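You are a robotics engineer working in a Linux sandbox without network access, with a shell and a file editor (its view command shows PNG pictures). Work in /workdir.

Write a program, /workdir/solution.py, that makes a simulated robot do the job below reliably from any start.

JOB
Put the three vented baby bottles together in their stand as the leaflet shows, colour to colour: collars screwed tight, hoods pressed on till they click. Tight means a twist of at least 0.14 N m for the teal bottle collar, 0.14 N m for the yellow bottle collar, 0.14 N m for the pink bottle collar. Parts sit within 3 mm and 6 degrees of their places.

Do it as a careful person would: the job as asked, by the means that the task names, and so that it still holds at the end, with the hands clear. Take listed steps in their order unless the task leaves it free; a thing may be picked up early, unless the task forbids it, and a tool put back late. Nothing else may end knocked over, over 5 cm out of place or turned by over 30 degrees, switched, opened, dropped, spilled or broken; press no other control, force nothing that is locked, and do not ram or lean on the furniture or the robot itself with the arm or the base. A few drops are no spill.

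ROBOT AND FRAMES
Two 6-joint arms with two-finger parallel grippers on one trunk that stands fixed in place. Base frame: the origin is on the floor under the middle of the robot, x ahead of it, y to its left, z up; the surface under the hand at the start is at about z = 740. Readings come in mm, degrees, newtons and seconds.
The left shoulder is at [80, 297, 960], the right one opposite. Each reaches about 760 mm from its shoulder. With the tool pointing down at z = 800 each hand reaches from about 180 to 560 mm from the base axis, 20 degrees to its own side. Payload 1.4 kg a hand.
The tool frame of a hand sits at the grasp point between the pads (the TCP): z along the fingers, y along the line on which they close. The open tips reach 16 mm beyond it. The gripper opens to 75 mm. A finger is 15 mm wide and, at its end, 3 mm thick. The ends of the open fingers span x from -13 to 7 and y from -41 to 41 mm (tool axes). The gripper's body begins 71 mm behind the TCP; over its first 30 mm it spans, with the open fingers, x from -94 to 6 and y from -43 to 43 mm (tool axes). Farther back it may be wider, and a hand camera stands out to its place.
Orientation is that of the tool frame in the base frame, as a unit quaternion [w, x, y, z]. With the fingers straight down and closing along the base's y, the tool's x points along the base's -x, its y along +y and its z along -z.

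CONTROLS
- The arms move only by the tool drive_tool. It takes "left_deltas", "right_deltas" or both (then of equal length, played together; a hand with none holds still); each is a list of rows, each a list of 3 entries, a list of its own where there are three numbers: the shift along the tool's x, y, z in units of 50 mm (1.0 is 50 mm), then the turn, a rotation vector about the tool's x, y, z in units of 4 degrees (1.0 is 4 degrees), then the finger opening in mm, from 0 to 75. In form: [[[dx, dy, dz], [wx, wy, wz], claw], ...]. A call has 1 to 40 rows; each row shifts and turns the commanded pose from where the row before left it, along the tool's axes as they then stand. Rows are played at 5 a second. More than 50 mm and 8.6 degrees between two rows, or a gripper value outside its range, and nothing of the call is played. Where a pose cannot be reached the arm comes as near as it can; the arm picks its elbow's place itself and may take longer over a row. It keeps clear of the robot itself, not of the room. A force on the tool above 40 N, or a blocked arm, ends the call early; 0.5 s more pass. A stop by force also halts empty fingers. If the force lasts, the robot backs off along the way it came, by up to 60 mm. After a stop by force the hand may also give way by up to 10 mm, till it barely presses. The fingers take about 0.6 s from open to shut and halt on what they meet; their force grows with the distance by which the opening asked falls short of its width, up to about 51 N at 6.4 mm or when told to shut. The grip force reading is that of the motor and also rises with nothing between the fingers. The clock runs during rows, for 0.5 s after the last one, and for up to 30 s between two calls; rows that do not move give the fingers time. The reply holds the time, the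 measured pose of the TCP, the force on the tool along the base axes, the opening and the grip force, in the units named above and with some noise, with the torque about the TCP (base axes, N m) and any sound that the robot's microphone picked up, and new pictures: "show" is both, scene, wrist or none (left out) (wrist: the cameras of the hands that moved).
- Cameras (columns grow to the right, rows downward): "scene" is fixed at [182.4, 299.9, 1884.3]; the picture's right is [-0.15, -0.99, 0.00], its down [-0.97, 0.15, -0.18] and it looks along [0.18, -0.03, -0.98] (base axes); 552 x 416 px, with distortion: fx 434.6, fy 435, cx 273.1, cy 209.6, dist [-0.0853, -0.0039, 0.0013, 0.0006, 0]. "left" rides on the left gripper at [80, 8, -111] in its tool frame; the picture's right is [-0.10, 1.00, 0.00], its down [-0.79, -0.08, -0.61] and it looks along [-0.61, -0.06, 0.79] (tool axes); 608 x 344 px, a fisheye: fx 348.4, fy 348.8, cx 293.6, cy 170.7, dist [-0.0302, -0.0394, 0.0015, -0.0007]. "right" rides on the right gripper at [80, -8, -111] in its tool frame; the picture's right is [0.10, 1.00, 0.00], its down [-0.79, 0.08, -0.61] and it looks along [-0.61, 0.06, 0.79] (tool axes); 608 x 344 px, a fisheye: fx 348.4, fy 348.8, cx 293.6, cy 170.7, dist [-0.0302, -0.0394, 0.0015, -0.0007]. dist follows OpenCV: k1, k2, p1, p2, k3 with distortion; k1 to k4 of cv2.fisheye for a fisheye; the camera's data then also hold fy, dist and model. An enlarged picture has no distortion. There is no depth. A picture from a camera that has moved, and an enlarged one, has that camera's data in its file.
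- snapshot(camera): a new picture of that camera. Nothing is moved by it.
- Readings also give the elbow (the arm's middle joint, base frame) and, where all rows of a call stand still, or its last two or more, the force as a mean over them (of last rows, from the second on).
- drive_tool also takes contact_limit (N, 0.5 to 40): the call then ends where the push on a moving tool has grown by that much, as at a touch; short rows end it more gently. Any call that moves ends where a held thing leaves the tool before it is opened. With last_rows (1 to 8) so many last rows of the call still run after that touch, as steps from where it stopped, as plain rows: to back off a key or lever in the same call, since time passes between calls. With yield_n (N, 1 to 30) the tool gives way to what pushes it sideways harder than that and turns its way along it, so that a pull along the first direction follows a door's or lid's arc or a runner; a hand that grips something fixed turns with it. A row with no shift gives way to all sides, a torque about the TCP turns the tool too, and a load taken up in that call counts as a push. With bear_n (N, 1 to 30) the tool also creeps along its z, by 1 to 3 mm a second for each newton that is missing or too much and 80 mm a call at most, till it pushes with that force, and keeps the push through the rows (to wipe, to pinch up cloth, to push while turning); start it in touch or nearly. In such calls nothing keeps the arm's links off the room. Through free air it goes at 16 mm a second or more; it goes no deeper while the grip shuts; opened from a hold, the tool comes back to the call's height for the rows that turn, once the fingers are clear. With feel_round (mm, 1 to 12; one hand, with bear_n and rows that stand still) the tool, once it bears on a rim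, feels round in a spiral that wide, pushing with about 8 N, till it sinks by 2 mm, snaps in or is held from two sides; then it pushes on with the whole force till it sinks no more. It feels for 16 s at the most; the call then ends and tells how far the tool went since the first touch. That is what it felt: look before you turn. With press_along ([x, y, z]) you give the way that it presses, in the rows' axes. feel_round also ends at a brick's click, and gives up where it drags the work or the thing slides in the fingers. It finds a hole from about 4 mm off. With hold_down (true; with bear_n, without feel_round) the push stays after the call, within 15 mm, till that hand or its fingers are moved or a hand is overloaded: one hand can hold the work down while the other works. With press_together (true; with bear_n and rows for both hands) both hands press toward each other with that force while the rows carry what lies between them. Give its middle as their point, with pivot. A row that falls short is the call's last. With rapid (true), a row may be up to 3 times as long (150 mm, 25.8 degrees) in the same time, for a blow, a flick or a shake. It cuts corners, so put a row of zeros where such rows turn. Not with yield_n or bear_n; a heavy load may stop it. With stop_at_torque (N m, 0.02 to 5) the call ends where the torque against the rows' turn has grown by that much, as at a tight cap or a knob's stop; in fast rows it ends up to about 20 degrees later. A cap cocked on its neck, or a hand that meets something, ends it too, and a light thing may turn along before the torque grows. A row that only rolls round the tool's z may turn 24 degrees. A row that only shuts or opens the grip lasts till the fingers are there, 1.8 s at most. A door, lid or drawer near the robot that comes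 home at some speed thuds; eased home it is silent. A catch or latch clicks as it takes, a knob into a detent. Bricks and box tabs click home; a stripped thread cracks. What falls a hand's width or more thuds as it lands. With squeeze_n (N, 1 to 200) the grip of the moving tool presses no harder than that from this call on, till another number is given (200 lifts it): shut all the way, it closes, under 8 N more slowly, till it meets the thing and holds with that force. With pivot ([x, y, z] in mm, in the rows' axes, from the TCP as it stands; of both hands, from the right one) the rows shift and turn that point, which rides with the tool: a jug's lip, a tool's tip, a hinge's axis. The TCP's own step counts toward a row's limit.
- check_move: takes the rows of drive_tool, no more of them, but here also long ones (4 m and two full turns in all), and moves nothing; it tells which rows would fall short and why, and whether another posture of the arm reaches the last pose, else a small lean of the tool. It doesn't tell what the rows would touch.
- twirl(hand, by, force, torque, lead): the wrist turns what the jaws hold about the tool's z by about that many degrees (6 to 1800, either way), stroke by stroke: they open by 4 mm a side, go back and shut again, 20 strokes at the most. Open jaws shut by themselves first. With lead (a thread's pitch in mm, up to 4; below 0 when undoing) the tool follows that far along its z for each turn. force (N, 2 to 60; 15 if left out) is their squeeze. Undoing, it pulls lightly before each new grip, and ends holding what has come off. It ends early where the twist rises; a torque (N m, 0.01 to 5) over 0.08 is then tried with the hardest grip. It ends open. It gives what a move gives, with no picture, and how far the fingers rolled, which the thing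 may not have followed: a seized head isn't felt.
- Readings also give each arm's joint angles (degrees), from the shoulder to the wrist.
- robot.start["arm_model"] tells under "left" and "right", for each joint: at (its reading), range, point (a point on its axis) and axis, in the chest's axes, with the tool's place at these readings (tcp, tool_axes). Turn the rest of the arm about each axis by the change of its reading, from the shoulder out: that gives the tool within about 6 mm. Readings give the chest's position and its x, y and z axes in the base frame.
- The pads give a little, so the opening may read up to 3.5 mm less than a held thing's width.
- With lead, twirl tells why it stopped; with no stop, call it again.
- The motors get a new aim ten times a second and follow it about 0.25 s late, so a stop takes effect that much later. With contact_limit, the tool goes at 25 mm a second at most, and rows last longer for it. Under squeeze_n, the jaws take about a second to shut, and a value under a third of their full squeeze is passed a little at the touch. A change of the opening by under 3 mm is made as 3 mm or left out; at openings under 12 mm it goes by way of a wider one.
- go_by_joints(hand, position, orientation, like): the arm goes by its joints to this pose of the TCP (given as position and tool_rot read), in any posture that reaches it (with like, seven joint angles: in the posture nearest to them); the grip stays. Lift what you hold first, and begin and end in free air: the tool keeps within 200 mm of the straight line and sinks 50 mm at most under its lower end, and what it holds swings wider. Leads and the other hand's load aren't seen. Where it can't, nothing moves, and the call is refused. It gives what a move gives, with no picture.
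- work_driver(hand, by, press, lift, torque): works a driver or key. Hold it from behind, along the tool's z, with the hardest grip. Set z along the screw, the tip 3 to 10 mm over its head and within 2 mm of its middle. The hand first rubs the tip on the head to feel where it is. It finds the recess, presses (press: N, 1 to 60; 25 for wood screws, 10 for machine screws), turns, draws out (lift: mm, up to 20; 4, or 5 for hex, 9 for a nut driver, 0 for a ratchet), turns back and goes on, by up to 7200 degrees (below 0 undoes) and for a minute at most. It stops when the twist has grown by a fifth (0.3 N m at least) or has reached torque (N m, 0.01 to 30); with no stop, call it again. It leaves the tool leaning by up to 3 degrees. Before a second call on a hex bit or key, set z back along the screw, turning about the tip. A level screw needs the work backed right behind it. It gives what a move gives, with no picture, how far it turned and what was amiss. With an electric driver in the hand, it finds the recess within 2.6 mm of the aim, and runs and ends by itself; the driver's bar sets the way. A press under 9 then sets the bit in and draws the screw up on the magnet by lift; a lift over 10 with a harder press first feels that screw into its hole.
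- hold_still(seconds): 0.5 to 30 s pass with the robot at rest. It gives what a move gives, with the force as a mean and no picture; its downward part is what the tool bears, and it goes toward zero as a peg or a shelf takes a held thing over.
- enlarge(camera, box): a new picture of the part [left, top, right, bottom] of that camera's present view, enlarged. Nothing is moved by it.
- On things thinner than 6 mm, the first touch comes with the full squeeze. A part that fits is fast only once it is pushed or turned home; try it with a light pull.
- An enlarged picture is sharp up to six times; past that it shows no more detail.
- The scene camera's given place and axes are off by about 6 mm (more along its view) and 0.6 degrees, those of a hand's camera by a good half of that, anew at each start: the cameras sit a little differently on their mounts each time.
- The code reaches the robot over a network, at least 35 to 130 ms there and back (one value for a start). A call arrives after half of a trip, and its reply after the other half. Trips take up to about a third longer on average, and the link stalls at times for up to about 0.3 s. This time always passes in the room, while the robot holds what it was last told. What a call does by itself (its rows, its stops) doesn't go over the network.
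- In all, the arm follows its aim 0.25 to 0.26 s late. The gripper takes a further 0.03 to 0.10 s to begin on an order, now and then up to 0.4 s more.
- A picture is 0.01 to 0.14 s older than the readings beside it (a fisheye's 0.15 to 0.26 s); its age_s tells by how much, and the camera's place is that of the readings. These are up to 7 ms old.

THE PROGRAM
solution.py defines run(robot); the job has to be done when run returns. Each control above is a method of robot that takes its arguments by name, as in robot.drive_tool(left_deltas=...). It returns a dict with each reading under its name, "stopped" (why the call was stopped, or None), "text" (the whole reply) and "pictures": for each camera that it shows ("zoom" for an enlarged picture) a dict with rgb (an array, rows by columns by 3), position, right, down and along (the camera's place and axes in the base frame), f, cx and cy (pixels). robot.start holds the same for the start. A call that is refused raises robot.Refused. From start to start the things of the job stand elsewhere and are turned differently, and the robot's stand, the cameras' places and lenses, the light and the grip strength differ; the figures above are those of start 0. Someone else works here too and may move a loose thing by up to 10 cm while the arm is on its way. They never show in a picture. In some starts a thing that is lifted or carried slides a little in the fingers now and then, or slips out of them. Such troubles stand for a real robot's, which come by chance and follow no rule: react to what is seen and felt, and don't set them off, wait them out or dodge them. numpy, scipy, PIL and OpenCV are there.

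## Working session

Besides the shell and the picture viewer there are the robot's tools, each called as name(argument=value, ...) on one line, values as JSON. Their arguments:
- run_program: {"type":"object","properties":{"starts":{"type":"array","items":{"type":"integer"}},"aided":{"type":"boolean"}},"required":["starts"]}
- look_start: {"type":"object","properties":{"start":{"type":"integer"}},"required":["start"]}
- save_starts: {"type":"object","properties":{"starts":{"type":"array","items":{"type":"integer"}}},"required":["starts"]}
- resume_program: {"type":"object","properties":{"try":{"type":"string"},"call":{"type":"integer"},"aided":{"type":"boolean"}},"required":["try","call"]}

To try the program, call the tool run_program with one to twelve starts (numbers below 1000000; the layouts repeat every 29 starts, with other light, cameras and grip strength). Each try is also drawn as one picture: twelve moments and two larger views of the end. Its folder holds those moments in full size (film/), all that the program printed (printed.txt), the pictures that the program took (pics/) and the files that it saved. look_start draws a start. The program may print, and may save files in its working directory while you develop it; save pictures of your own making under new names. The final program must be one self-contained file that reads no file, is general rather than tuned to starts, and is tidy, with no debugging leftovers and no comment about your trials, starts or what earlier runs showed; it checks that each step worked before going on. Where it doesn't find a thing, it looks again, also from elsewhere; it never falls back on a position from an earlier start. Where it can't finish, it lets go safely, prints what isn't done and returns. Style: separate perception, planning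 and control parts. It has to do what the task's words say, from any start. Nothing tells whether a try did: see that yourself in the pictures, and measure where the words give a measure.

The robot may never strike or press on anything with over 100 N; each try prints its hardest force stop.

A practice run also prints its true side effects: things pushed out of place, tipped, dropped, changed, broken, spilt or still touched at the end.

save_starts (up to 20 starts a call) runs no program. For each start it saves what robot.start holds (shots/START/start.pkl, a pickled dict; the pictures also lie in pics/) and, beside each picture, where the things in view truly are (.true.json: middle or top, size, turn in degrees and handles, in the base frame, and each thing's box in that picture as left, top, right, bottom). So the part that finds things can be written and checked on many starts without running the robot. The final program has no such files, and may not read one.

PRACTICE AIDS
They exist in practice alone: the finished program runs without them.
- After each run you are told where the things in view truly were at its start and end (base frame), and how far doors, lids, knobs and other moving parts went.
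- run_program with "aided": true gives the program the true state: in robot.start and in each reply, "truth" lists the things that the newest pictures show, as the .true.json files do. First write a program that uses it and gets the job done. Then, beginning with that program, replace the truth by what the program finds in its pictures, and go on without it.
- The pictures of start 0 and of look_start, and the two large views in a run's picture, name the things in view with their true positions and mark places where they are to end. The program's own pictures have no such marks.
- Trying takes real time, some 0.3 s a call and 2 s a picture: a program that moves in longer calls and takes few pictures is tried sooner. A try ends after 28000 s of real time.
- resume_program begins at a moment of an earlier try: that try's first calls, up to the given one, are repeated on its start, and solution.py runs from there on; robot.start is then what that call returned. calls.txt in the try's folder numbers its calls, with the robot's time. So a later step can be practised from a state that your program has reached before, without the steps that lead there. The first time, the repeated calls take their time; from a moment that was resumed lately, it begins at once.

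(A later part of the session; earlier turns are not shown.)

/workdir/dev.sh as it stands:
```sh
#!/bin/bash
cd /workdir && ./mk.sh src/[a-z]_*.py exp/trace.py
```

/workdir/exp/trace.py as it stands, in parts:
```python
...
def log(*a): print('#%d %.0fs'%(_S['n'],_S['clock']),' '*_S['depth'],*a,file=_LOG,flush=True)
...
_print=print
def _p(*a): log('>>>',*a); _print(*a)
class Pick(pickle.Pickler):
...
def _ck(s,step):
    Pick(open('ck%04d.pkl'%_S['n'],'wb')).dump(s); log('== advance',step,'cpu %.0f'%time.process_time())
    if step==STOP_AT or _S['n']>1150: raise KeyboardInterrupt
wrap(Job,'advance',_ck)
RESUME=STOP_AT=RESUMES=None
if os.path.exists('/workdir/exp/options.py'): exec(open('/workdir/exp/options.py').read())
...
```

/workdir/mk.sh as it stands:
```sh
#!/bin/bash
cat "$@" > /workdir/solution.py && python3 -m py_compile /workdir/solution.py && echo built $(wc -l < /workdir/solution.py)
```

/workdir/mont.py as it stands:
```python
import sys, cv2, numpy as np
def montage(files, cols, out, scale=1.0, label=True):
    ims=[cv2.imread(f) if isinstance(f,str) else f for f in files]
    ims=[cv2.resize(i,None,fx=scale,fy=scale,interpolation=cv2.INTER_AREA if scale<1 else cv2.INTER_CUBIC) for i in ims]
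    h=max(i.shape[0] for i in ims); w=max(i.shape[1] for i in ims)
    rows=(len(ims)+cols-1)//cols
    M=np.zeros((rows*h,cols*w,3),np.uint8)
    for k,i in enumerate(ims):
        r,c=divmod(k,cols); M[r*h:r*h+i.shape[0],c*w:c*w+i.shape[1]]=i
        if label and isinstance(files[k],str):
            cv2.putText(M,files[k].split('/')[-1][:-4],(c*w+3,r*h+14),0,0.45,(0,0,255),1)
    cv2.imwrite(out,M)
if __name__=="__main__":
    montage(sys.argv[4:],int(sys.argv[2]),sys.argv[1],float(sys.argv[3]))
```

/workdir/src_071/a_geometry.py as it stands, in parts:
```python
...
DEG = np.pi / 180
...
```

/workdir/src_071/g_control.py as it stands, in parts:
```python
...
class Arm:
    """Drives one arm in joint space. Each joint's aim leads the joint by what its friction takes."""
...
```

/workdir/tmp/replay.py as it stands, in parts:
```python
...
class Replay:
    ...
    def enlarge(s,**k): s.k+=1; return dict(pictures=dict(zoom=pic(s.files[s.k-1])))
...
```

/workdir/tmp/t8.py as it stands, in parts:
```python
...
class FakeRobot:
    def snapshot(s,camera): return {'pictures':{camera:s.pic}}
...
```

View /workdir/tmp/b.png

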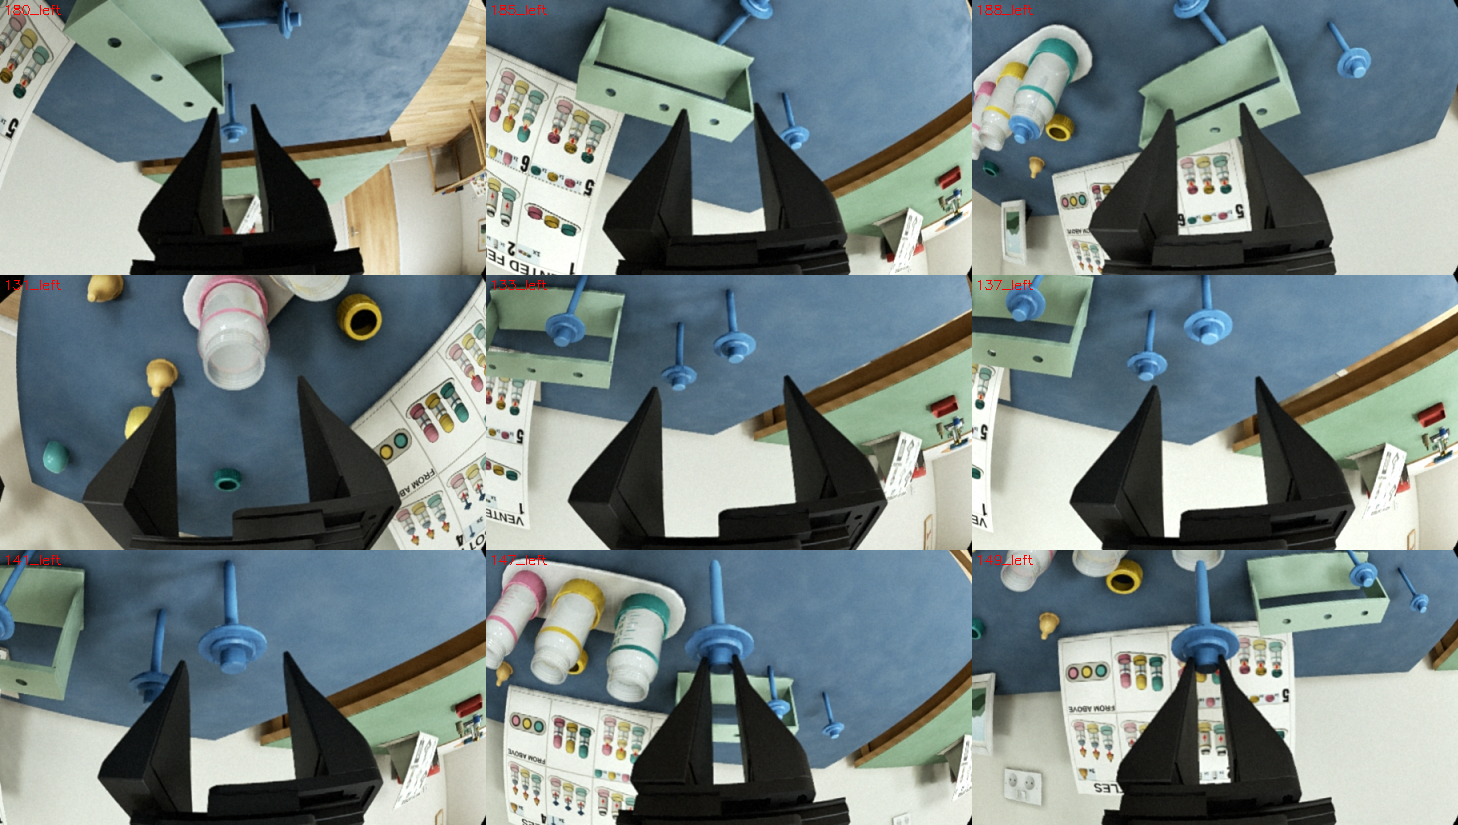

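```bash
cd /workdir && Q=runs/071_start406292/pics; P=runs/072_start556906/pics; python3 mont.py tmp/b.png 3 0.8 $Q/162_left.png $Q/165_left.png $Q/167_left.png $Q/175_left.png $Q/177_left.png $Q/180_left.png; ls $P | grep png | sed -n 200,330p | tr '\n' ' '; grep -n -B12 -A25 'vent@\[7' runs/053_start24/log.txt | sed -n 1,60p | cut -c1-200; cat tmp/rev.py
```

```text
725_right.png 727_right.png 733_left.png 736_left.png 739_left.png 744_left.png 746_left.png 748_left.png 751_left.png 755_left.png 758_left.png 760_left.png 763_left.png 767_left.png 805_left.png 807_left.png 810_left.png 813_left.png 818_left.png 835_left.png 838_left.png 840_left.png 842_left.png 845_left.png 848_left.png 850_left.png 853_left.png 857_left.png 862_left.png 864_left.png 869_left.png 872_left.png 875_left.png 880_left.png 889_left.png 897_left.png 905_left.png 913_left.png 922_left.png 939_left.png 941_left.png 943_left.png 946_left.png 949_left.png 952_left.png 955_right.png 958_right.png 962_right.png 967_right.png 969_right.png 971_right.png 976_right.png 978_right.png 987_left.png 990_left.png 992_left.png 997_left.png 999_left.png 73-#146 310s  INSERT left yellow well@[420.2 110.1 739.9]
74-#150 318s   sight vent lean 14 est [-0.3  0.7 87.9] tilt [-0.5  0. ] q91
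75-#152 322s   sight vent lean 15 est [ 1.8  0.9 15.1] tilt [0.3 0. ] q92
76-#155 330s   settle x3 step mm [-0.1 13.3  0.4]
77-#156 330s   sight vent lean 15 est [ 3.1  0.2 15.6] tilt [ 0.2 -0.2] q96
78-#158 333s   held q [96] d [-1.5 -0.2  0.5] ang 2.0 
79-#158 333s   sight vent lean 13 est [ 0.2 -0.6  0.5] tilt [0.3 0.5] q96
80-#158 333s   lowered True F [-3.1  2.3  0.7]
81-#161 338s   locate yellow bottle q0.58 n107 d [-0.   0.1  1.3] 
82-#161 338s   onseat vent q0.77 n76 d [-0.1 -0.7 -0.4] ax [-0.4  0.6] 
83-#161 338s   truth: 
84-#161 338s  == advance vent cpu 73
85:#161 338s  PICK Move(12 left vent@[729.7 433.7 740. ] lean49 )
86-#172 366s   settle x5 step mm [-1.5  1.1  0.5]
87-#173 366s   reloc vent q0.27 n126 ray/side/up [-8.4  7.4 -1.5] elbow 42 UNUSED
88-#175 371s   gap 12.9 crept [-0.1 -0.5  0.1]
89-#176 373s  INSERT left teal well@[340.5 116.5 739.9]
90-#178 379s   held q [28 36 35 32 36] d [0. 0. 0.] ang 0.0 FAILED
91-#180 383s   held q [35 47 47 32 42] d [0. 0. 0.] ang 0.0 
92-#180 383s   sight vent lean 49 est [ 1.5 -0.3 88.9] tilt [-0.6  0.1] q47
93-#182 388s   held q [79] d [-0.3  4.1  0. ] ang 5.7 
94-#182 388s   sight vent lean 49 est [ 1.8  2.  12.3] tilt [-0. -6.] q79
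95-#190 408s   settle x8 step mm [ 0.6 10.2  1.6]
96-#191 408s   sight vent lean 49 est [ 3.2  1.2 13.7] tilt [-0.7 -5.5] q80
97-#194 416s   settle x3 step mm [-0.2 10.2  0.6]
98-#196 418s   held q [83] d [-0.6 -2.7  0.6] ang 4.0 
99-#196 418s   sight vent lean 48 est [-1.  -0.6  0.1] tilt [ 0.5 -1.2] q84
100-#196 418s   lowered True F [-1.5  1.5  0.9]
101-#199 423s   onseat vent q0.77 n80 d [-0.6  0.7  0.4] ax [-0.3  0.4] 
102-#199 423s   truth: 
103-#199 423s  == advance teat cpu 79
104-#199 423s  PICK Move(0 left teat@[ 297.6 -112.8  740. ] lean15 )
105-#207 443s   settle x2 step mm [0.4 1.  0.8]
106-#208 443s   reloc teat q0.82 n148 ray/side/up [ 0.4  0.1 -1. ] elbow 78 
107-#210 446s   gap 26.3 crept [ 0.2 -0.4  0.2]
108-#211 449s  INSERT left pink well@[499.6 102.9 739.9]
109-#215 458s   sight teat lean 16 est [-1.2 -1.3 28.3] tilt [-0.6 -0.1] q93
110-#217 461s   sight teat lean 16 est [-0.8 -0.6 10.8] tilt [-0.   0.1] q93
exec(open('/workdir/tmp/off.py').read())
exec(compile(open('/workdir/src/h_job.py').read(),'h_job','exec'))
np.set_printoptions(precision=1,suppress=True,linewidth=200)
_t=open('/workdir/exp/trace.py').read(); exec(_t[_t.index('def revive'):_t.index('def _ck')])
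def load(p): return revive(pickle.load(open('/workdir/runs/'+p+'.pkl','rb')),None,{})
def topmap(job,name,extra=()):
    im=np.full((900,1500,3),255,np.uint8)
    px=lambda p:(int(800-p[1]),int(950-p[0]))
    for s in job.eyes.slabs:
        for p in s.points(6): cv2.circle(im,px(p),1,(0,int(min(255,(p[2]-740))),0),-1)
    for b in job.eyes.atlas.bodies:
        for p in b.points(5): cv2.circle(im,px(p),1,(200,0,0),-1)
    for pts in extra:
        for p in pts: cv2.circle(im,px(p),1,(0,0,255),-1)
    cv2.imwrite(name,im)
```

View /workdir/tmp/b.png

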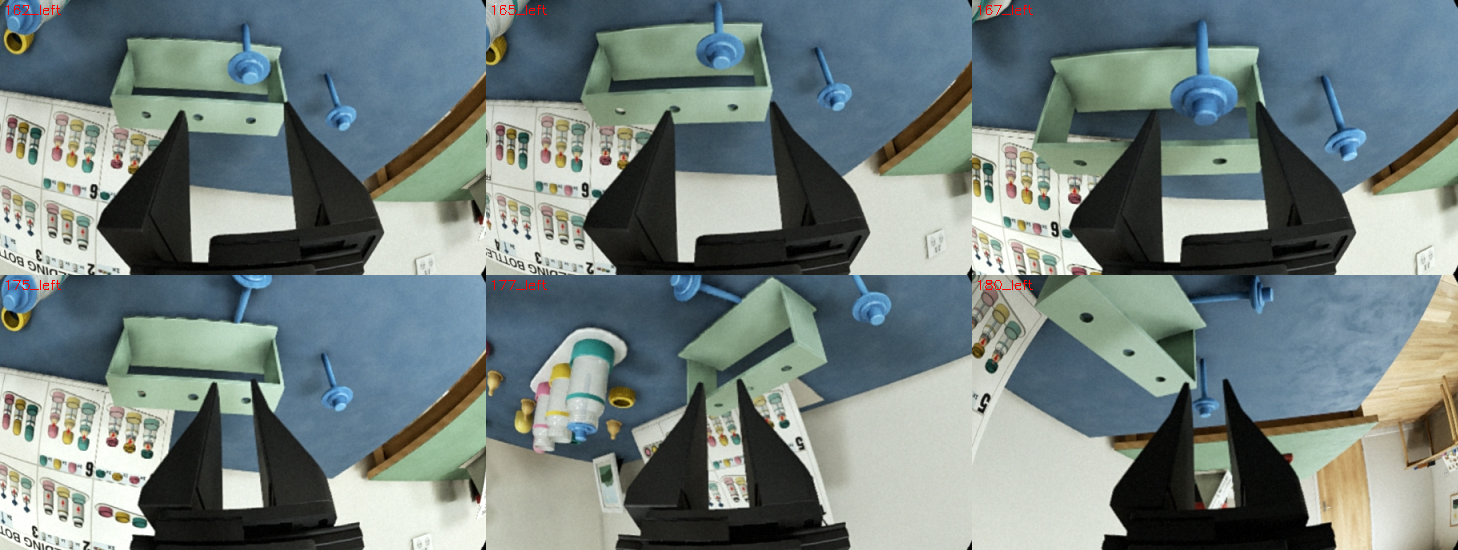

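```bash
cd /workdir && grep -h "missed" runs/0[67]*_start*/printed.txt; P=runs/072_start556906/pics; python3 mont.py tmp/b.png 4 0.62 $P/667_left.png $P/669_left.png $P/672_left.png $P/675_left.png $P/684_left.png $P/686_left.png $P/805_left.png $P/807_left.png $P/810_left.png $P/813_left.png $P/818_left.png $P/835_left.png $P/872_left.png $P/875_left.png $P/880_left.png $P/889_left.png $P/897_left.png $P/913_left.png $P/922_left.png $P/939_left.png
sed -i "s/if step==STOP_AT or _S\['n'\]>1150/if step==STOP_AT or _S['n']>STOP_N or _S.get('setbacks',0)>=STOP_SETBACKS/; s/^RESUME=STOP_AT=RESUMES=None/RESUME=STOP_AT=RESUMES=None; STOP_N=1150; STOP_SETBACKS=99/; s/^def _p(\*a): log('>>>',\*a); /def _p(*a): _S['setbacks']=_S.get('setbacks',0)+1; log('>>>',*a); /" exp/trace.py
cat >> exp/trace.py <<'EOF'
_fs=Arm.fine_step
def _fine(s,spot,goal):
    r=_fs(s,spot,goal)
    if sys._getframe(1).f_code.co_name=='settle' and sys._getframe(1).f_locals['attempt']>=2: log('  fine',np.prod(r,0)[Arm.FINE],'q',s.q/DEG,'F',s.force,'M',np.round(s.moment*10))
    return r
Arm.fine_step=_fine
EOF
echo "STOP_AT='teat'; STOP_SETBACKS=1" > exp/options.py; ./dev.sh
```

```text
Trying again: the fingers missed the teal collar and stopped 1 mm apart.
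Trying again: the fingers missed the vent and stopped 0 mm apart.
Trying again: the fingers missed the pink collar and stopped 11 mm apart.
Trying again: the fingers missed the pink collar and stopped 11 mm apart.
Trying again: the fingers missed the pink collar and stopped 12 mm apart.
Trying again: the fingers missed the vent and stopped 0 mm apart.
Trying again: the fingers missed the pink collar and stopped 0 mm apart.
Trying again: the fingers missed the yellow collar and stopped 0 mm apart.
Trying again: the fingers missed the vent and stopped 0 mm apart.
Trying again: the fingers missed the teat and stopped 0 mm apart.
built 2568
```

View /workdir/tmp/b.png

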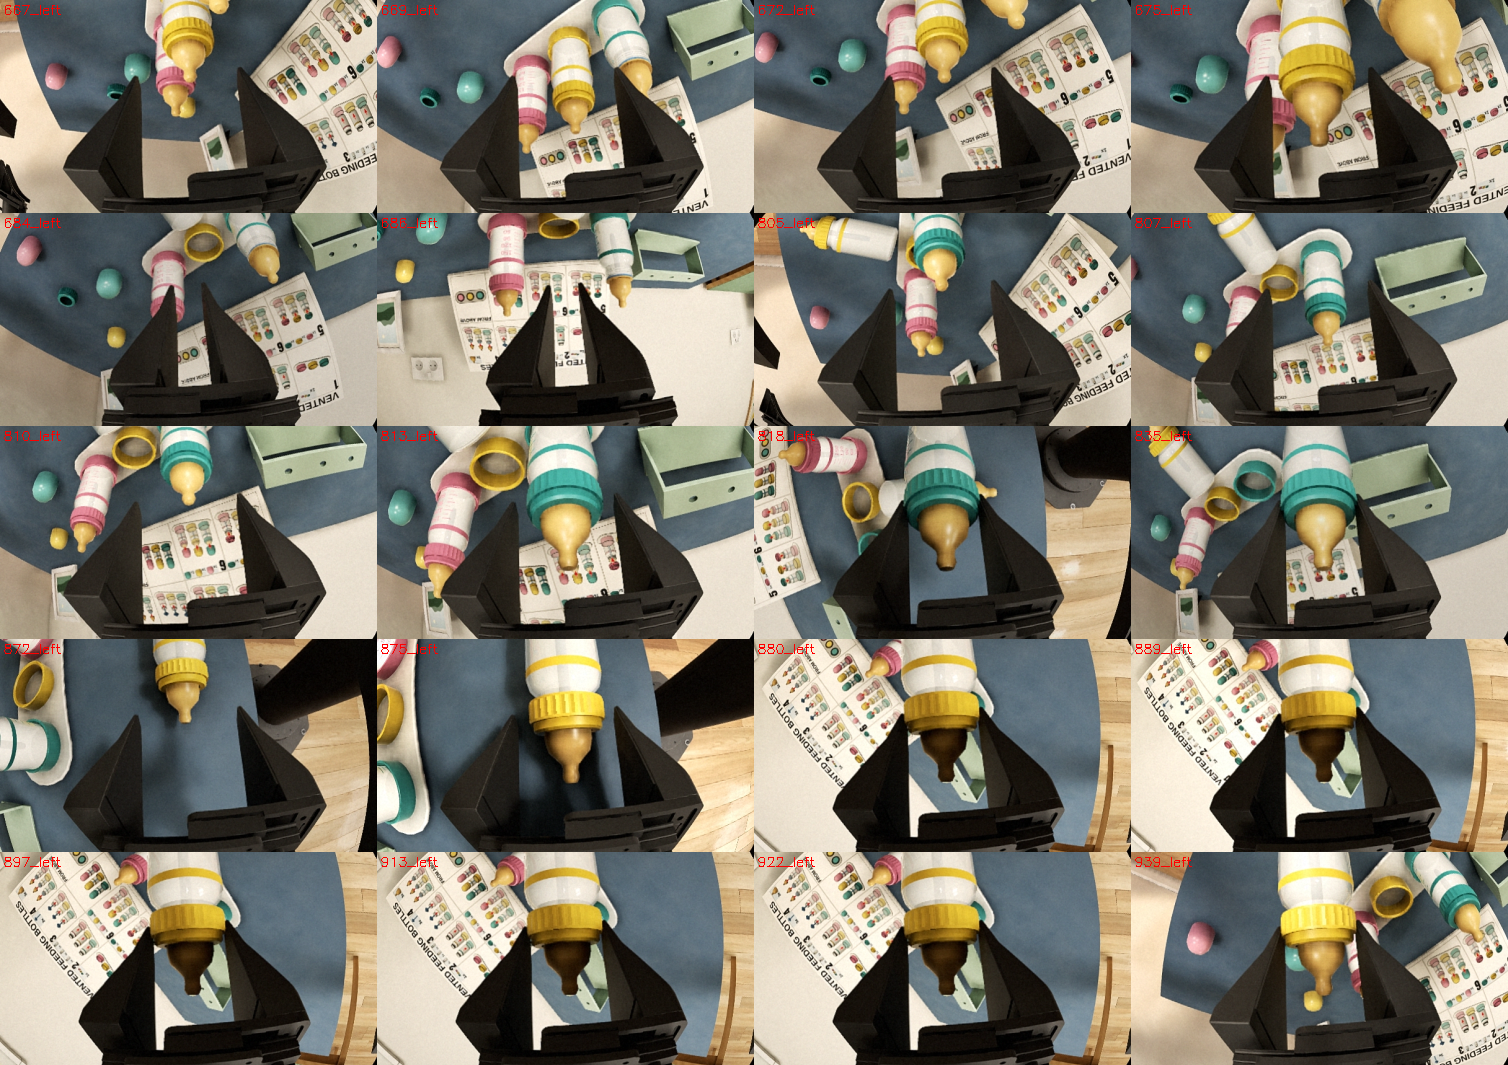

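run_program(starts=[215059,551312])

```text
start 215059: the program ran to its end; ended at 424 s after 214 calls; force stops 0; side effects: none; picture: runs/073_start215059/film.png
truly, at the start (base frame, mm): bottle stand middle [421.0, 103.0, 756.0], turned -5.0 degrees; teal vented bottle middle [476.0, 573.0, 794.0], turned -157.0 degrees; vent tube middle [733.0, 425.0, 783.0], turned 113.0 degrees; latex teat middle [423.0, -29.0, 760.0], turned -16.0 degrees; yellow vented bottle middle [386.0, 232.0, 794.0], turned -164.0 degrees; vent tube middle [481.0, 224.0, 783.0], turned 50.0 degrees; latex teat middle [297.0, -119.0, 760.0], turned 69.0 degrees; pink vented bottle middle [477.0, 336.0, 794.0], turned -109.0 degrees; vent tube middle [441.0, 497.0, 783.0], turned 78.0 degrees; latex teat middle [375.0, -98.0, 760.0], turned 26.0 degrees; teal bottle collar middle [598.0, -196.0, 750.0], turned 80.0 degrees; teal teat hood middle [685.0, -298.0, 762.0], turned -87.0 degrees; yellow bottle collar middle [576.0, -121.0, 750.0], turned -13.0 degrees; yellow teat hood middle [590.0, -347.0, 762.0], turned 144.0 degrees; pink bottle collar middle [422.0, -322.0, 750.0], turned -51.0 degrees; pink teat hood middle [438.0, -190.0, 762.0], turned 84.0 degrees
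truly, at the end (base frame, mm): bottle stand middle [421.0, 103.0, 756.0], turned -5.0 degrees; teal vented bottle middle [341.0, 110.0, 802.0], turned 163.0 degrees; vent tube middle [341.0, 110.0, 827.0], turned 55.0 degrees; latex teat middle [423.0, -29.0, 760.0], turned -16.0 degrees; yellow vented bottle middle [422.0, 103.0, 802.0], turned -159.0 degrees; vent tube middle [502.0, 96.0, 827.0], turned 31.0 degrees; latex teat middle [297.0, -119.0, 760.0], turned 69.0 degrees; pink vented bottle middle [502.0, 96.0, 802.0], turned -138.0 degrees; vent tube middle [422.0, 103.0, 827.0], turned 23.0 degrees; latex teat middle [375.0, -98.0, 760.0], turned 26.0 degrees; teal bottle collar middle [598.0, -196.0, 750.0], turned 80.0 degrees; teal teat hood middle [685.0, -298.0, 762.0], turned -87.0 degrees; yellow bottle collar middle [576.0, -121.0, 750.0], turned -13.0 degrees; yellow teat hood middle [590.0, -347.0, 762.0], turned 144.0 degrees; pink bottle collar middle [422.0, -322.0, 750.0], turned -51.0 degrees; pink teat hood middle [438.0, -190.0, 762.0], turned 84.0 degrees
Not done: teal teat, yellow teat, pink teat, teal collar, yellow collar, pink collar, teal hood, yellow hood, pink hood.

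start 551312: the program ran to its end; ended at 364 s after 185 calls; force stops 0; side effects: none; picture: runs/073_start551312/film.png
truly, at the start (base frame, mm): bottle stand middle [312.0, 150.0, 756.0], turned -98.0 degrees; teal vented bottle middle [342.0, 432.0, 794.0], turned -71.0 degrees; vent tube middle [554.0, 431.0, 799.0], turned -124.0 degrees; latex teat middle [454.0, -56.0, 760.0], turned -149.0 degrees; yellow vented bottle middle [437.0, 201.0, 794.0], turned -172.0 degrees; vent tube middle [582.0, 116.0, 783.0], turned 74.0 degrees; latex teat middle [280.0, -70.0, 760.0], turned 168.0 degrees; pink vented bottle middle [444.0, 296.0, 794.0], turned -175.0 degrees; vent tube middle [508.0, 162.0, 783.0], turned -49.0 degrees; latex teat middle [288.0, -288.0, 760.0], turned -22.0 degrees; teal bottle collar middle [436.0, 91.0, 750.0], turned 166.0 degrees; teal teat hood middle [334.0, -207.0, 762.0], turned 171.0 degrees; yellow bottle collar middle [362.0, -119.0, 750.0], turned -175.0 degrees; yellow teat hood middle [492.0, -254.0, 762.0], turned -4.0 degrees; pink bottle collar middle [411.0, -308.0, 750.0], turned 129.0 degrees; pink teat hood middle [550.0, 20.0, 762.0], turned 64.0 degrees
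truly, at the end (base frame, mm): bottle stand middle [311.0, 150.0, 756.0], turned -97.0 degrees; teal vented bottle middle [322.0, 229.0, 802.0], turned -107.0 degrees; vent tube middle [301.0, 72.0, 827.0], turned 171.0 degrees; latex teat middle [454.0, -56.0, 760.0], turned -149.0 degrees; yellow vented bottle middle [312.0, 150.0, 802.0], turned 168.0 degrees; vent tube middle [311.0, 150.0, 827.0], turned 70.0 degrees; latex teat middle [280.0, -70.0, 760.0], turned 168.0 degrees; pink vented bottle middle [301.0, 71.0, 802.0], turned 128.0 degrees; vent tube middle [322.0, 228.0, 827.0], turned -53.0 degrees; latex teat middle [288.0, -288.0, 760.0], turned -22.0 degrees; teal bottle collar middle [436.0, 91.0, 750.0], turned 166.0 degrees; teal teat hood middle [334.0, -207.0, 762.0], turned 171.0 degrees; yellow bottle collar middle [362.0, -119.0, 750.0], turned -175.0 degrees; yellow teat hood middle [492.0, -254.0, 762.0], turned -4.0 degrees; pink bottle collar middle [411.0, -308.0, 750.0], turned 129.0 degrees; pink teat hood middle [550.0, 20.0, 762.0], turned 64.0 degrees
Not done: teal teat, yellow teat, pink teat, teal collar, yellow collar, pink collar, teal hood, yellow hood, pink hood.
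```

```bash
cd /workdir; grep -n -A32 'PICK.*vent@\[7' runs/073_start215059/log.txt | cut -c1-220; head -3 runs/073_start215059/log.txt | cut -c1-300; grep -c fine runs/073_*/log.txt; cat tmp/off.py
```

```text
116:#175 353s  PICK Move(10 left vent@[725.1 429.8 739.9] lean49 )
117-#182 368s   settle x1 step mm [ 0.3 -1.1 -1.2]
118-#183 368s   reloc vent q0.41 n134 ray/side/up [7.8 8.  0.9] elbow 49 UNUSED
119-#185 373s   gap 13.0 crept [0.6 0.  0.9]
120-#186 375s  INSERT left teal well@[334.1 113.2 739.8]
121-#188 380s   held q [47 42 47 28 46] d [0. 0. 0.] ang 0.0 
122-#190 385s   held q [55 36 38 69 25] d [-2.9  3.3  2.1] ang 5.9 
123-#190 385s   sight vent lean 45 est [ 2.9  1.5 89.6] tilt [-4.3 -4.7] q70
124-#192 389s   held q [64 63 61 63 42] d [-0.  -0.2 -0.4] ang 0.3 
125-#192 389s   sight vent lean 45 est [ 1.   1.7 13. ] tilt [-0.4  0.3] q64
126-#194 395s     fine [-0.4 10.9 -1. ] q [-29.6 -11.  143.6  -0.1  14.6  11.1] F [0.7 1.1 0. ] M [-0. -0. -0.]
127-#195 397s     fine [-0.5 10.9  0.5] q [-29.6 -11.  143.5  -0.4  14.6  11.2] F [-1.1  0.6  0. ] M [-0. -0. -0.]
128-#195 397s   settle x3 step mm [-0.5 10.9  0.5]
129-#196 397s   held q [63 68 50 50 38] d [-0.1 -0.   0.1] ang 0.1 
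130-#196 397s   sight vent lean 45 est [ 3.  1. 14.] tilt [-0.9 -0. ] q68
131-#198 400s   held q [47 39 49 50 45 50 39 41] d [-2.8 -0.5  1.7] ang 4.5 
132-#198 400s   locate teal bottle q0.66 n90 d [ 2.  -3.1  2. ] 
133-#198 400s   sight vent lean 40 est [-0.3 -0.4  2.2] tilt [-3.9  0.6] q51
134-#198 400s   lowered False F [-2.1  2.2  2.7]
135-#200 403s   held q [70 75 69 76 68] d [-4.2 -1.2  3.6] ang 8.0 
136-#200 403s   sight vent lean 32 est [ 3.   0.1 17.3] tilt [-7.8  1.5] q76
137-#202 408s     fine [ 0.6 14.9 -0.2] q [-30.5  -8.8 137.7   8.4  12.6  12. ] F [-0.3 -0.6  0.3] M [0. 0. 0.]
138-#202 408s   settle x2 step mm [ 0.6 14.9 -0.2]
139-#203 408s   sight vent lean 32 est [ 3.8  1.  17.7] tilt [-8.5  1.5] q76
140-#205 411s   held q [69 70 77 70 71] d [ 0.5 -0.  -0.4] ang 0.9 
141-#205 411s   sight vent lean 33 est [-0.1 -0.6  2.5] tilt [-5.4  2.4] q78
142-#205 411s   lowered False F [-2.6  1.5  1.8]
143-#207 414s   sight vent lean 33 est [ 0.5  0.7 18.3] tilt [-0.3  0.4] q79
144-#208 417s   settle x1 step mm [-0.2 17.6  0.1]
145-#209 417s   sight vent lean 33 est [ 3.2  1.7 19.2] tilt [-0.8  0.2] q77
146-#211 419s   sight vent lean 31 est [-1.1 -0.4  0.4] tilt [0.7 0.6] q87
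147-#211 419s   lowered True F [-1.3  1.6  1.9]
148-#214 424s   onseat vent q0.72 n69 d [-0.6  0.1  0.7] ax [-0.8  0.8] 
#28 71s  SURVEY [] missing [] slabs [array([630., 330., 822.]), array([762., -15., 870.])] shift [array([10.6,  4.3, -2.5]), array([-3. , -2.8,  0.3])]
#28 71s  == advance bottle cpu 32
#28 71s  PICK Move(0 left pink bottle@[468.5 339.2 740. ] lean15 )
runs/073_start215059/log.txt:26
runs/073_start551312/log.txt:10
import sys,glob,pickle,time; sys.path.insert(0,'/workdir')
from mont import montage
for f in sorted(glob.glob('/workdir/src/[a-g]_*.py')):
    if 'd_control' not in f: exec(compile(open(f).read(),f,'exec'))
exec(open('/workdir/exp/dev.py').read())
SURV={int(f.split('start')[1].split('/')[0]):f for f in sorted(glob.glob('/workdir/runs/02[34]_start*/survey.pkl'))}
def survey(i): return pickle.load(open(SURV[i],'rb'))
def draw(view,bodies,scale=1.0):
    overlay(view,bodies,'/workdir/tmp/_o.png',scale); return cv2.imread('/workdir/tmp/_o.png')
def tbodies(D):
    T=list(D['truth'].values()); B=truth_bodies([t for t in T if t['tilt']<3]); return B
```

```bash
cd /workdir && grep -h "reloc" runs/0[456]*_start*/log.txt runs/07*/log.txt | grep UNUSED | cut -c1-120 | sort -k4,4 | head -60; grep -h "reloc" runs/0[456]*_start*/log.txt | wc -l
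```

```text
#62 140s   reloc bottle q0.43 n133 ray/side/up [1.2 0.1 0.1] elbow 54 UNUSED
#89 197s   reloc bottle q0.49 n185 ray/side/up [ 0.1  0.  -0.7] elbow 65 UNUSED
#93 207s   reloc bottle q0.50 n126 ray/side/up [-0.3  0.1  0.5] elbow 52 UNUSED
#265 499s   reloc collar q0.00 n157 ray/side/up [ 0.  -0.4 -0.5] elbow 67 UNUSED
#270 516s   reloc collar q0.10 n167 ray/side/up [-0.2  0.7 -1.8] elbow 38 UNUSED
#273 523s   reloc collar q0.09 n163 ray/side/up [-0.2 -0.1 -1.5] elbow 37 UNUSED
#273 524s   reloc collar q0.00 n0 ray/side/up [0. 0. 0.] elbow 66 UNUSED
#398 843s   reloc collar q0.01 n164 ray/side/up [ 0.2 -1.4 -0.1] elbow 135 UNUSED
#521 1082s   reloc collar q0.81 n17 ray/side/up [ 0.5 -0.4  0.9] elbow 37 UNUSED
#567 1297s   reloc collar q0.51 n178 ray/side/up [-0.3  1.7  0.1] elbow 33 UNUSED
#574 1217s   reloc collar q0.48 n161 ray/side/up [ 0.2  0.5 -0.4] elbow 154 UNUSED
#768 1603s   reloc collar q0.31 n105 ray/side/up [6.6 4.3 2.5] elbow 130 UNUSED
#649 1425s   reloc hood q0.50 n137 ray/side/up [2.7 0.4 0.1] elbow 152 UNUSED
#723 1538s   reloc hood q0.46 n134 ray/side/up [ 1.6  0.1 -0.2] elbow 152 UNUSED
#728 1520s   reloc hood q0.50 n140 ray/side/up [0.8 0.2 0. ] elbow 154 UNUSED
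#750 1544s   reloc hood q0.06 n137 ray/side/up [ 0.  -0.3 -0.4] elbow 69 UNUSED
#246 463s   reloc teat q0.55 n133 ray/side/up [ 0.4 -0.   0.1] elbow 144 UNUSED
#270 526s   reloc teat q0.44 n132 ray/side/up [ 1.4  0.6 -0.5] elbow 106 UNUSED
#319 661s   reloc teat q0.43 n180 ray/side/up [ 0.1  0.4 -0.5] elbow 114 UNUSED
#665 1353s   reloc teat q0.00 n0 ray/side/up [0. 0. 0.] elbow 117 UNUSED
#160 323s   reloc vent q0.52 n153 ray/side/up [ 0.7 -0.2 -0.5] elbow 144 UNUSED
#164 328s   reloc vent q0.48 n153 ray/side/up [-0.3  0.3 -0.4] elbow 144 UNUSED
#165 327s   reloc vent q0.54 n82 ray/side/up [ 1.6 -0.5 -0.5] elbow 51 UNUSED
#173 366s   reloc vent q0.27 n126 ray/side/up [-8.4  7.4 -1.5] elbow 42 UNUSED
#183 368s   reloc vent q0.41 n134 ray/side/up [7.8 8.  0.9] elbow 49 UNUSED
1107
```

```bash
cd /workdir && R=runs/073_start215059; ls $R/*.jpg | tail -22 | tr '\n' ' '; python3 mont.py tmp/a.png 2 1.25 $R/v0177.jpg $R/v0180.jpg $R/v0183.jpg $R/v0188.jpg $R/v0190.jpg $R/v0192.jpg
```

```text
runs/073_start215059/v0154.jpg runs/073_start215059/v0159.jpg runs/073_start215059/v0161.jpg runs/073_start215059/v0163.jpg runs/073_start215059/v0170.jpg runs/073_start215059/v0172.jpg runs/073_start215059/v0175.jpg runs/073_start215059/v0177.jpg runs/073_start215059/v0180.jpg runs/073_start215059/v0183.jpg runs/073_start215059/v0188.jpg runs/073_start215059/v0190.jpg runs/073_start215059/v0192.jpg runs/073_start215059/v0196.jpg runs/073_start215059/v0198.jpg runs/073_start215059/v0200.jpg runs/073_start215059/v0203.jpg runs/073_start215059/v0205.jpg runs/073_start215059/v0207.jpg runs/073_start215059/v0209.jpg runs/073_start215059/v0211.jpg runs/073_start215059/v0214.jpg 
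```

View /workdir/tmp/a.png

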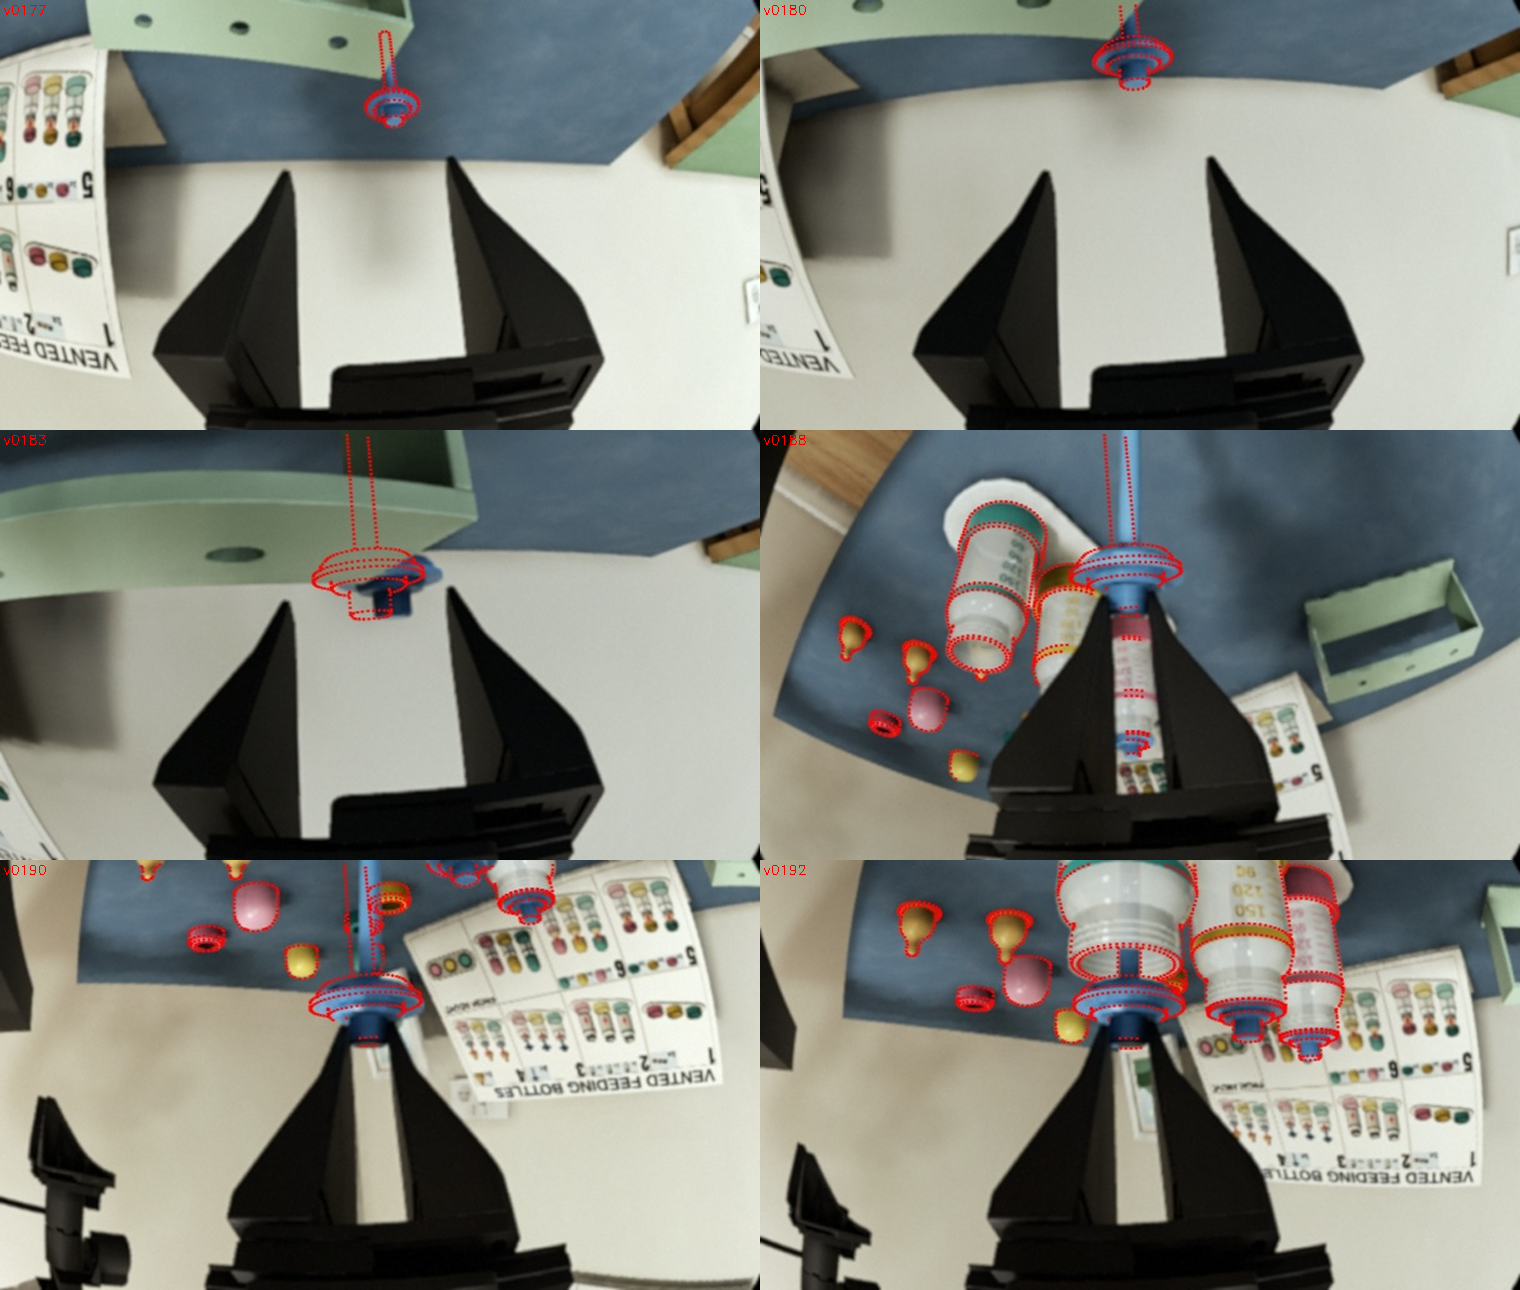

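```bash
cd /workdir && cat > solution.py <<'EOF'
def run(robot):
    print(robot.start['text'][:900])
    r=robot.hold_still(seconds=2); print(r['text'][:700])
    r=robot.snapshot(camera='left')
    for t in r.get('truth') or []: print(t)
    import numpy as np
    r=robot.snapshot(camera='scene'); p=r['pictures']['scene']
    d=np.array([680,410,820.])-p['position']; u=p['cx']+p['f']*d@p['right']/(d@p['along']); v=p['cy']+p['f']*d@p['down']/(d@p['along'])
    r=robot.enlarge(camera='scene',box=[int(u-60),int(max(v-45,0)),int(u+60),int(v+45)])
    for t in r.get('truth') or []: print(t)
EOF
```

```text
(no output)
```

resume_program(try="073_start215059", call=183, aided=true)

```text
start 215059: the program ran to its end; ended at 371 s after 4 calls; force stops 0; side effects: none; picture: runs/074_start215059/film.png
truly, at the start (base frame, mm): bottle stand middle [421.0, 103.0, 756.0], turned -5.0 degrees; teal vented bottle middle [476.0, 573.0, 794.0], turned -157.0 degrees; vent tube middle [733.0, 425.0, 783.0], turned 113.0 degrees; latex teat middle [423.0, -29.0, 760.0], turned -16.0 degrees; yellow vented bottle middle [386.0, 232.0, 794.0], turned -164.0 degrees; vent tube middle [481.0, 224.0, 783.0], turned 50.0 degrees; latex teat middle [297.0, -119.0, 760.0], turned 69.0 degrees; pink vented bottle middle [477.0, 336.0, 794.0], turned -109.0 degrees; vent tube middle [441.0, 497.0, 783.0], turned 78.0 degrees; latex teat middle [375.0, -98.0, 760.0], turned 26.0 degrees; teal bottle collar middle [598.0, -196.0, 750.0], turned 80.0 degrees; teal teat hood middle [685.0, -298.0, 762.0], turned -87.0 degrees; yellow bottle collar middle [576.0, -121.0, 750.0], turned -13.0 degrees; yellow teat hood middle [590.0, -347.0, 762.0], turned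 144.0 degrees; pink bottle collar middle [422.0, -322.0, 750.0], turned -51.0 degrees; pink teat hood middle [438.0, -190.0, 762.0], turned 84.0 degrees
truly, at the end (base frame, mm): bottle stand middle [421.0, 103.0, 756.0], turned -5.0 degrees; teal vented bottle middle [341.0, 110.0, 802.0], turned 163.0 degrees; vent tube middle [733.0, 425.0, 783.0], turned 113.0 degrees; latex teat middle [423.0, -29.0, 760.0], turned -16.0 degrees; yellow vented bottle middle [422.0, 103.0, 802.0], turned -159.0 degrees; vent tube middle [502.0, 96.0, 827.0], turned 31.0 degrees; latex teat middle [297.0, -119.0, 760.0], turned 69.0 degrees; pink vented bottle middle [502.0, 96.0, 802.0], turned -138.0 degrees; vent tube middle [422.0, 103.0, 827.0], turned 23.0 degrees; latex teat middle [375.0, -98.0, 760.0], turned 26.0 degrees; teal bottle collar middle [598.0, -196.0, 750.0], turned 80.0 degrees; teal teat hood middle [685.0, -298.0, 762.0], turned -87.0 degrees; yellow bottle collar middle [576.0, -121.0, 750.0], turned -13.0 degrees; yellow teat hood middle [590.0, -347.0, 762.0], turned 144.0 degrees; pink bottle collar middle [422.0, -322.0, 750.0], turned -51.0 degrees; pink teat hood middle [438.0, -190.0, 762.0], turned 84.0 degrees
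, 20.0], 'yaw': -51.0, 'tilt': 0, 'foot_top_z': [740.0, 760.0]}
{'name': 'pink teat hood', 'centre': [438.0, -190.0, 762.0], 'size': [51.0, 51.0, 45.0], 'yaw': 84.0, 'tilt': 0, 'foot_top_z': [740.0, 785.0]}
{'name': 'bottle stand', 'centre': [421.0, 103.0, 756.0], 'size': [255.0, 90.0, 32.0], 'yaw': -5.0, 'tilt': 0, 'foot_top_z': [740.0, 772.0]}
{'name': 'teal vented bottle', 'centre': [341.0, 110.0, 802.0], 'size': [52.0, 52.0, 108.0], 'yaw': 163.0, 'tilt': 0, 'foot_top_z': [748.0, 856.0]}
{'name': 'vent tube', 'centre': [733.0, 425.0, 783.0], 'size': [38.0, 38.0, 87.0], 'yaw': 113.0, 'tilt': 0, 'foot_top_z': [740.0, 827.0]}
{'name': 'latex teat', 'centre': [423.0, -29.0, 760.0], 'size': [38.0, 38.0, 40.0], 'yaw': -16.0, 'tilt': 0, 'foot_top_z': [740.0, 780.0]}
{'name': 'yellow vented bottle', 'centre': [422.0, 103.0, 802.0], 'size': [52.0, 52.0, 108.0], 'yaw': -159.0, 'tilt': 0, 'foot_top_z': [748.0, 856.0]}
{'name': 'vent tube', 'centre': [502.0, 96.0, 827.0], 'size': [38.0, 38.0, 87.0], 'yaw': 31.0, 'tilt': 0, 'foot_top_z': [784.0, 871.0]}
{'name': 'latex teat', 'centre': [297.0, -119.0, 760.0], 'size': [38.0, 38.0, 40.0], 'yaw': 69.0, 'tilt': 0, 'foot_top_z': [740.0, 780.0]}
{'name': 'pink vented bottle', 'centre': [502.0, 96.0, 802.0], 'size': [52.0, 52.0, 108.0], 'yaw': -138.0, 'tilt': 0, 'foot_top_z': [748.0, 856.0]}
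{'name': 'vent tube', 'centre': [422.0, 103.0, 827.0], 'size': [38.0, 38.0, 87.0], 'yaw': 23.0, 'tilt': 0, 'foot_top_z': [784.0, 871.0]}
{'name': 'latex teat', 'centre': [375.0, -98.0, 760.0], 'size': [38.0, 38.0, 40.0], 'yaw': 26.0, 'tilt': 0, 'foot_top_z': [740.0, 780.0]}
{'name': 'teal bottle collar', 'centre': [598.0, -196.0, 750.0], 'size': [50.0, 50.0, 20.0], 'yaw': 80.0, 'tilt': 0, 'foot_top_z': [740.0, 760.0]}
{'name': 'teal teat hood', 'centre': [685.0, -298.0, 762.0], 'size': [51.0, 51.0, 45.0], 'yaw': -87.0, 'tilt': 0, 'foot_top_z': [740.0, 785.0]}
{'name': 'yellow bottle collar', 'centre': [576.0, -121.0, 750.0], 'size': [50.0, 50.0, 20.0], 'yaw': -13.0, 'tilt': 0, 'foot_top_z': [740.0, 760.0]}
{'name': 'yellow teat hood', 'centre': [590.0, -347.0, 762.0], 'size': [51.0, 51.0, 45.0], 'yaw': 144.0, 'tilt': 0, 'foot_top_z': [740.0, 785.0]}
{'name': 'pink bottle collar', 'centre': [422.0, -322.0, 750.0], 'size': [50.0, 50.0, 20.0], 'yaw': -51.0, 'tilt': 0, 'foot_top_z': [740.0, 760.0]}
{'name': 'pink teat hood', 'centre': [438.0, -190.0, 762.0], 'size': [51.0, 51.0, 45.0], 'yaw': 84.0, 'tilt': 0, 'foot_top_z': [740.0, 785.0]}
```

```bash
cd /workdir; head -40 runs/074_start215059/printed.txt | cut -c1-200; ls runs/074_start215059/pics; python3 mont.py tmp/a.png 2 1.2 runs/074_start215059/pics/*left.png runs/074_start215059/pics/*zoom.png
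```

```text
taken
clock: 370.5
left_position: [723.6, 421.5, 851.6]
left_tool_rot: [0.448, -0.092, 0.887, 0.063]
left_wrist_force: [-5.4, -1.3, -0.3]
left_mean force: [-4.86, -0.49, 0.03]
left_moment: [0.04, -0.03, 0.0]
left_finger_gap: 54.4
left_finger_force: 0.0
left_joint angles: [-9.5, 64.6, 0.0, 49.3, 12.3, 93.6, 0.5]
left_elbow: [315.1, 342.9, 1073.0]
right_position: [195.1, -327.1, 970.8]
right_tool_rot: [0.137, 0.107, 0.985, -0.012]
right_wrist_force: [0.6, -0.7, 0.0]
right_mean force: [0.03, 0.01, 0.02]
right_moment: [-0.01, 0.03, 0.0]
right_finger_gap: 75.0
right_finger_force: 0.1
right_joint angles: [-11.6, -35.8, 0.0, 130.4, 69.5, 89.9, 0.7]
right_elbow: [-72.0, -272.8, 1174.0]
chest position: [0.
{'name': 'bottle stand', 'centre': [421.0, 103.0, 756.0], 'size': [255.0, 90.0, 32.0], 'yaw': -5.0, 'tilt': 0, 'foot_top_z': [740.0, 772.0]}
{'name': 'teal vented bottle', 'centre': [341.0, 110.0, 802.0], 'size': [52.0, 52.0, 108.0], 'yaw': 163.0, 'tilt': 0, 'foot_top_z': [748.0, 856.0]}
{'name': 'vent tube', 'centre': [733.0, 425.0, 783.0], 'size': [38.0, 38.0, 87.0], 'yaw': 113.0, 'tilt': 0, 'foot_top_z': [740.0, 827.0]}
{'name': 'latex teat', 'centre': [423.0, -29.0, 760.0], 'size': [38.0, 38.0, 40.0], 'yaw': -16.0, 'tilt': 0, 'foot_top_z': [740.0, 780.0]}
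{'name': 'yellow vented bottle', 'centre': [422.0, 103.0, 802.0], 'size': [52.0, 52.0, 108.0], 'yaw': -159.0, 'tilt': 0, 'foot_top_z': [748.0, 856.0]}
{'name': 'vent tube', 'centre': [502.0, 96.0, 827.0], 'size': [38.0, 38.0, 87.0], 'yaw': 31.0, 'tilt': 0, 'foot_top_z': [784.0, 871.0]}
{'name': 'latex teat', 'centre': [297.0, -119.0, 760.0], 'size': [38.0, 38.0, 40.0], 'yaw': 69.0, 'tilt': 0, 'foot_top_z': [740.0, 780.0]}
{'name': 'pink vented bottle', 'centre': [502.0, 96.0, 802.0], 'size': [52.0, 52.0, 108.0], 'yaw': -138.0, 'tilt': 0, 'foot_top_z': [748.0, 856.0]}
{'name': 'vent tube', 'centre': [422.0, 103.0, 827.0], 'size': [38.0, 38.0, 87.0], 'yaw': 23.0, 'tilt': 0, 'foot_top_z': [784.0, 871.0]}
{'name': 'latex teat', 'centre': [375.0, -98.0, 760.0], 'size': [38.0, 38.0, 40.0], 'yaw': 26.0, 'tilt': 0, 'foot_top_z': [740.0, 780.0]}
{'name': 'teal bottle collar', 'centre': [598.0, -196.0, 750.0], 'size': [50.0, 50.0, 20.0], 'yaw': 80.0, 'tilt': 0, 'foot_top_z': [740.0, 760.0]}
{'name': 'teal teat hood', 'centre': [685.0, -298.0, 762.0], 'size': [51.0, 51.0, 45.0], 'yaw': -87.0, 'tilt': 0, 'foot_top_z': [740.0, 785.0]}
{'name': 'yellow bottle collar', 'centre': [576.0, -121.0, 750.0], 'size': [50.0, 50.0, 20.0], 'yaw': -13.0, 'tilt': 0, 'foot_top_z': [740.0, 760.0]}
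{'name': 'yellow teat hood', 'centre': [590.0, -347.0, 762.0], 'size': [51.0, 51.0, 45.0], 'yaw': 144.0, 'tilt': 0, 'foot_top_z': [740.0, 785.0]}
{'name': 'pink bottle collar', 'centre': [422.0, -322.0, 750.0], 'size': [50.0, 50.0, 20.0], 'yaw': -51.0, 'tilt': 0, 'foot_top_z': [740.0, 760.0]}
{'name': 'pink teat hood', 'centre': [438.0, -190.0, 762.0], 'size': [51.0, 51.0, 45.0], 'yaw': 84.0, 'tilt': 0, 'foot_top_z': [740.0, 785.0]}
{'name': 'bottle stand', 'centre': [421.0, 103.0, 756.0], 'size': [255.0, 90.0, 32.0], 'yaw': -5.0, 'tilt': 0, 'foot_top_z': [740.0, 772.0]}
{'name': 'teal vented bottle', 'centre': [341.0, 110.0, 802.0], 'size': [52.0, 52.0, 108.0], 'yaw': 163.0, 'tilt': 0, 'foot_top_z': [748.0, 856.0]}
{'name': 'vent tube', 'centre': [733.0, 425.0, 783.0], 'size': [38.0, 38.0, 87.0], 'yaw': 113.0, 'tilt': 0, 'foot_top_z': [740.0, 827.0]}
217_left.json
217_left.png
220_left.json
220_left.png
221_scene.json
221_scene.png
222_zoom.json
222_zoom.png
```

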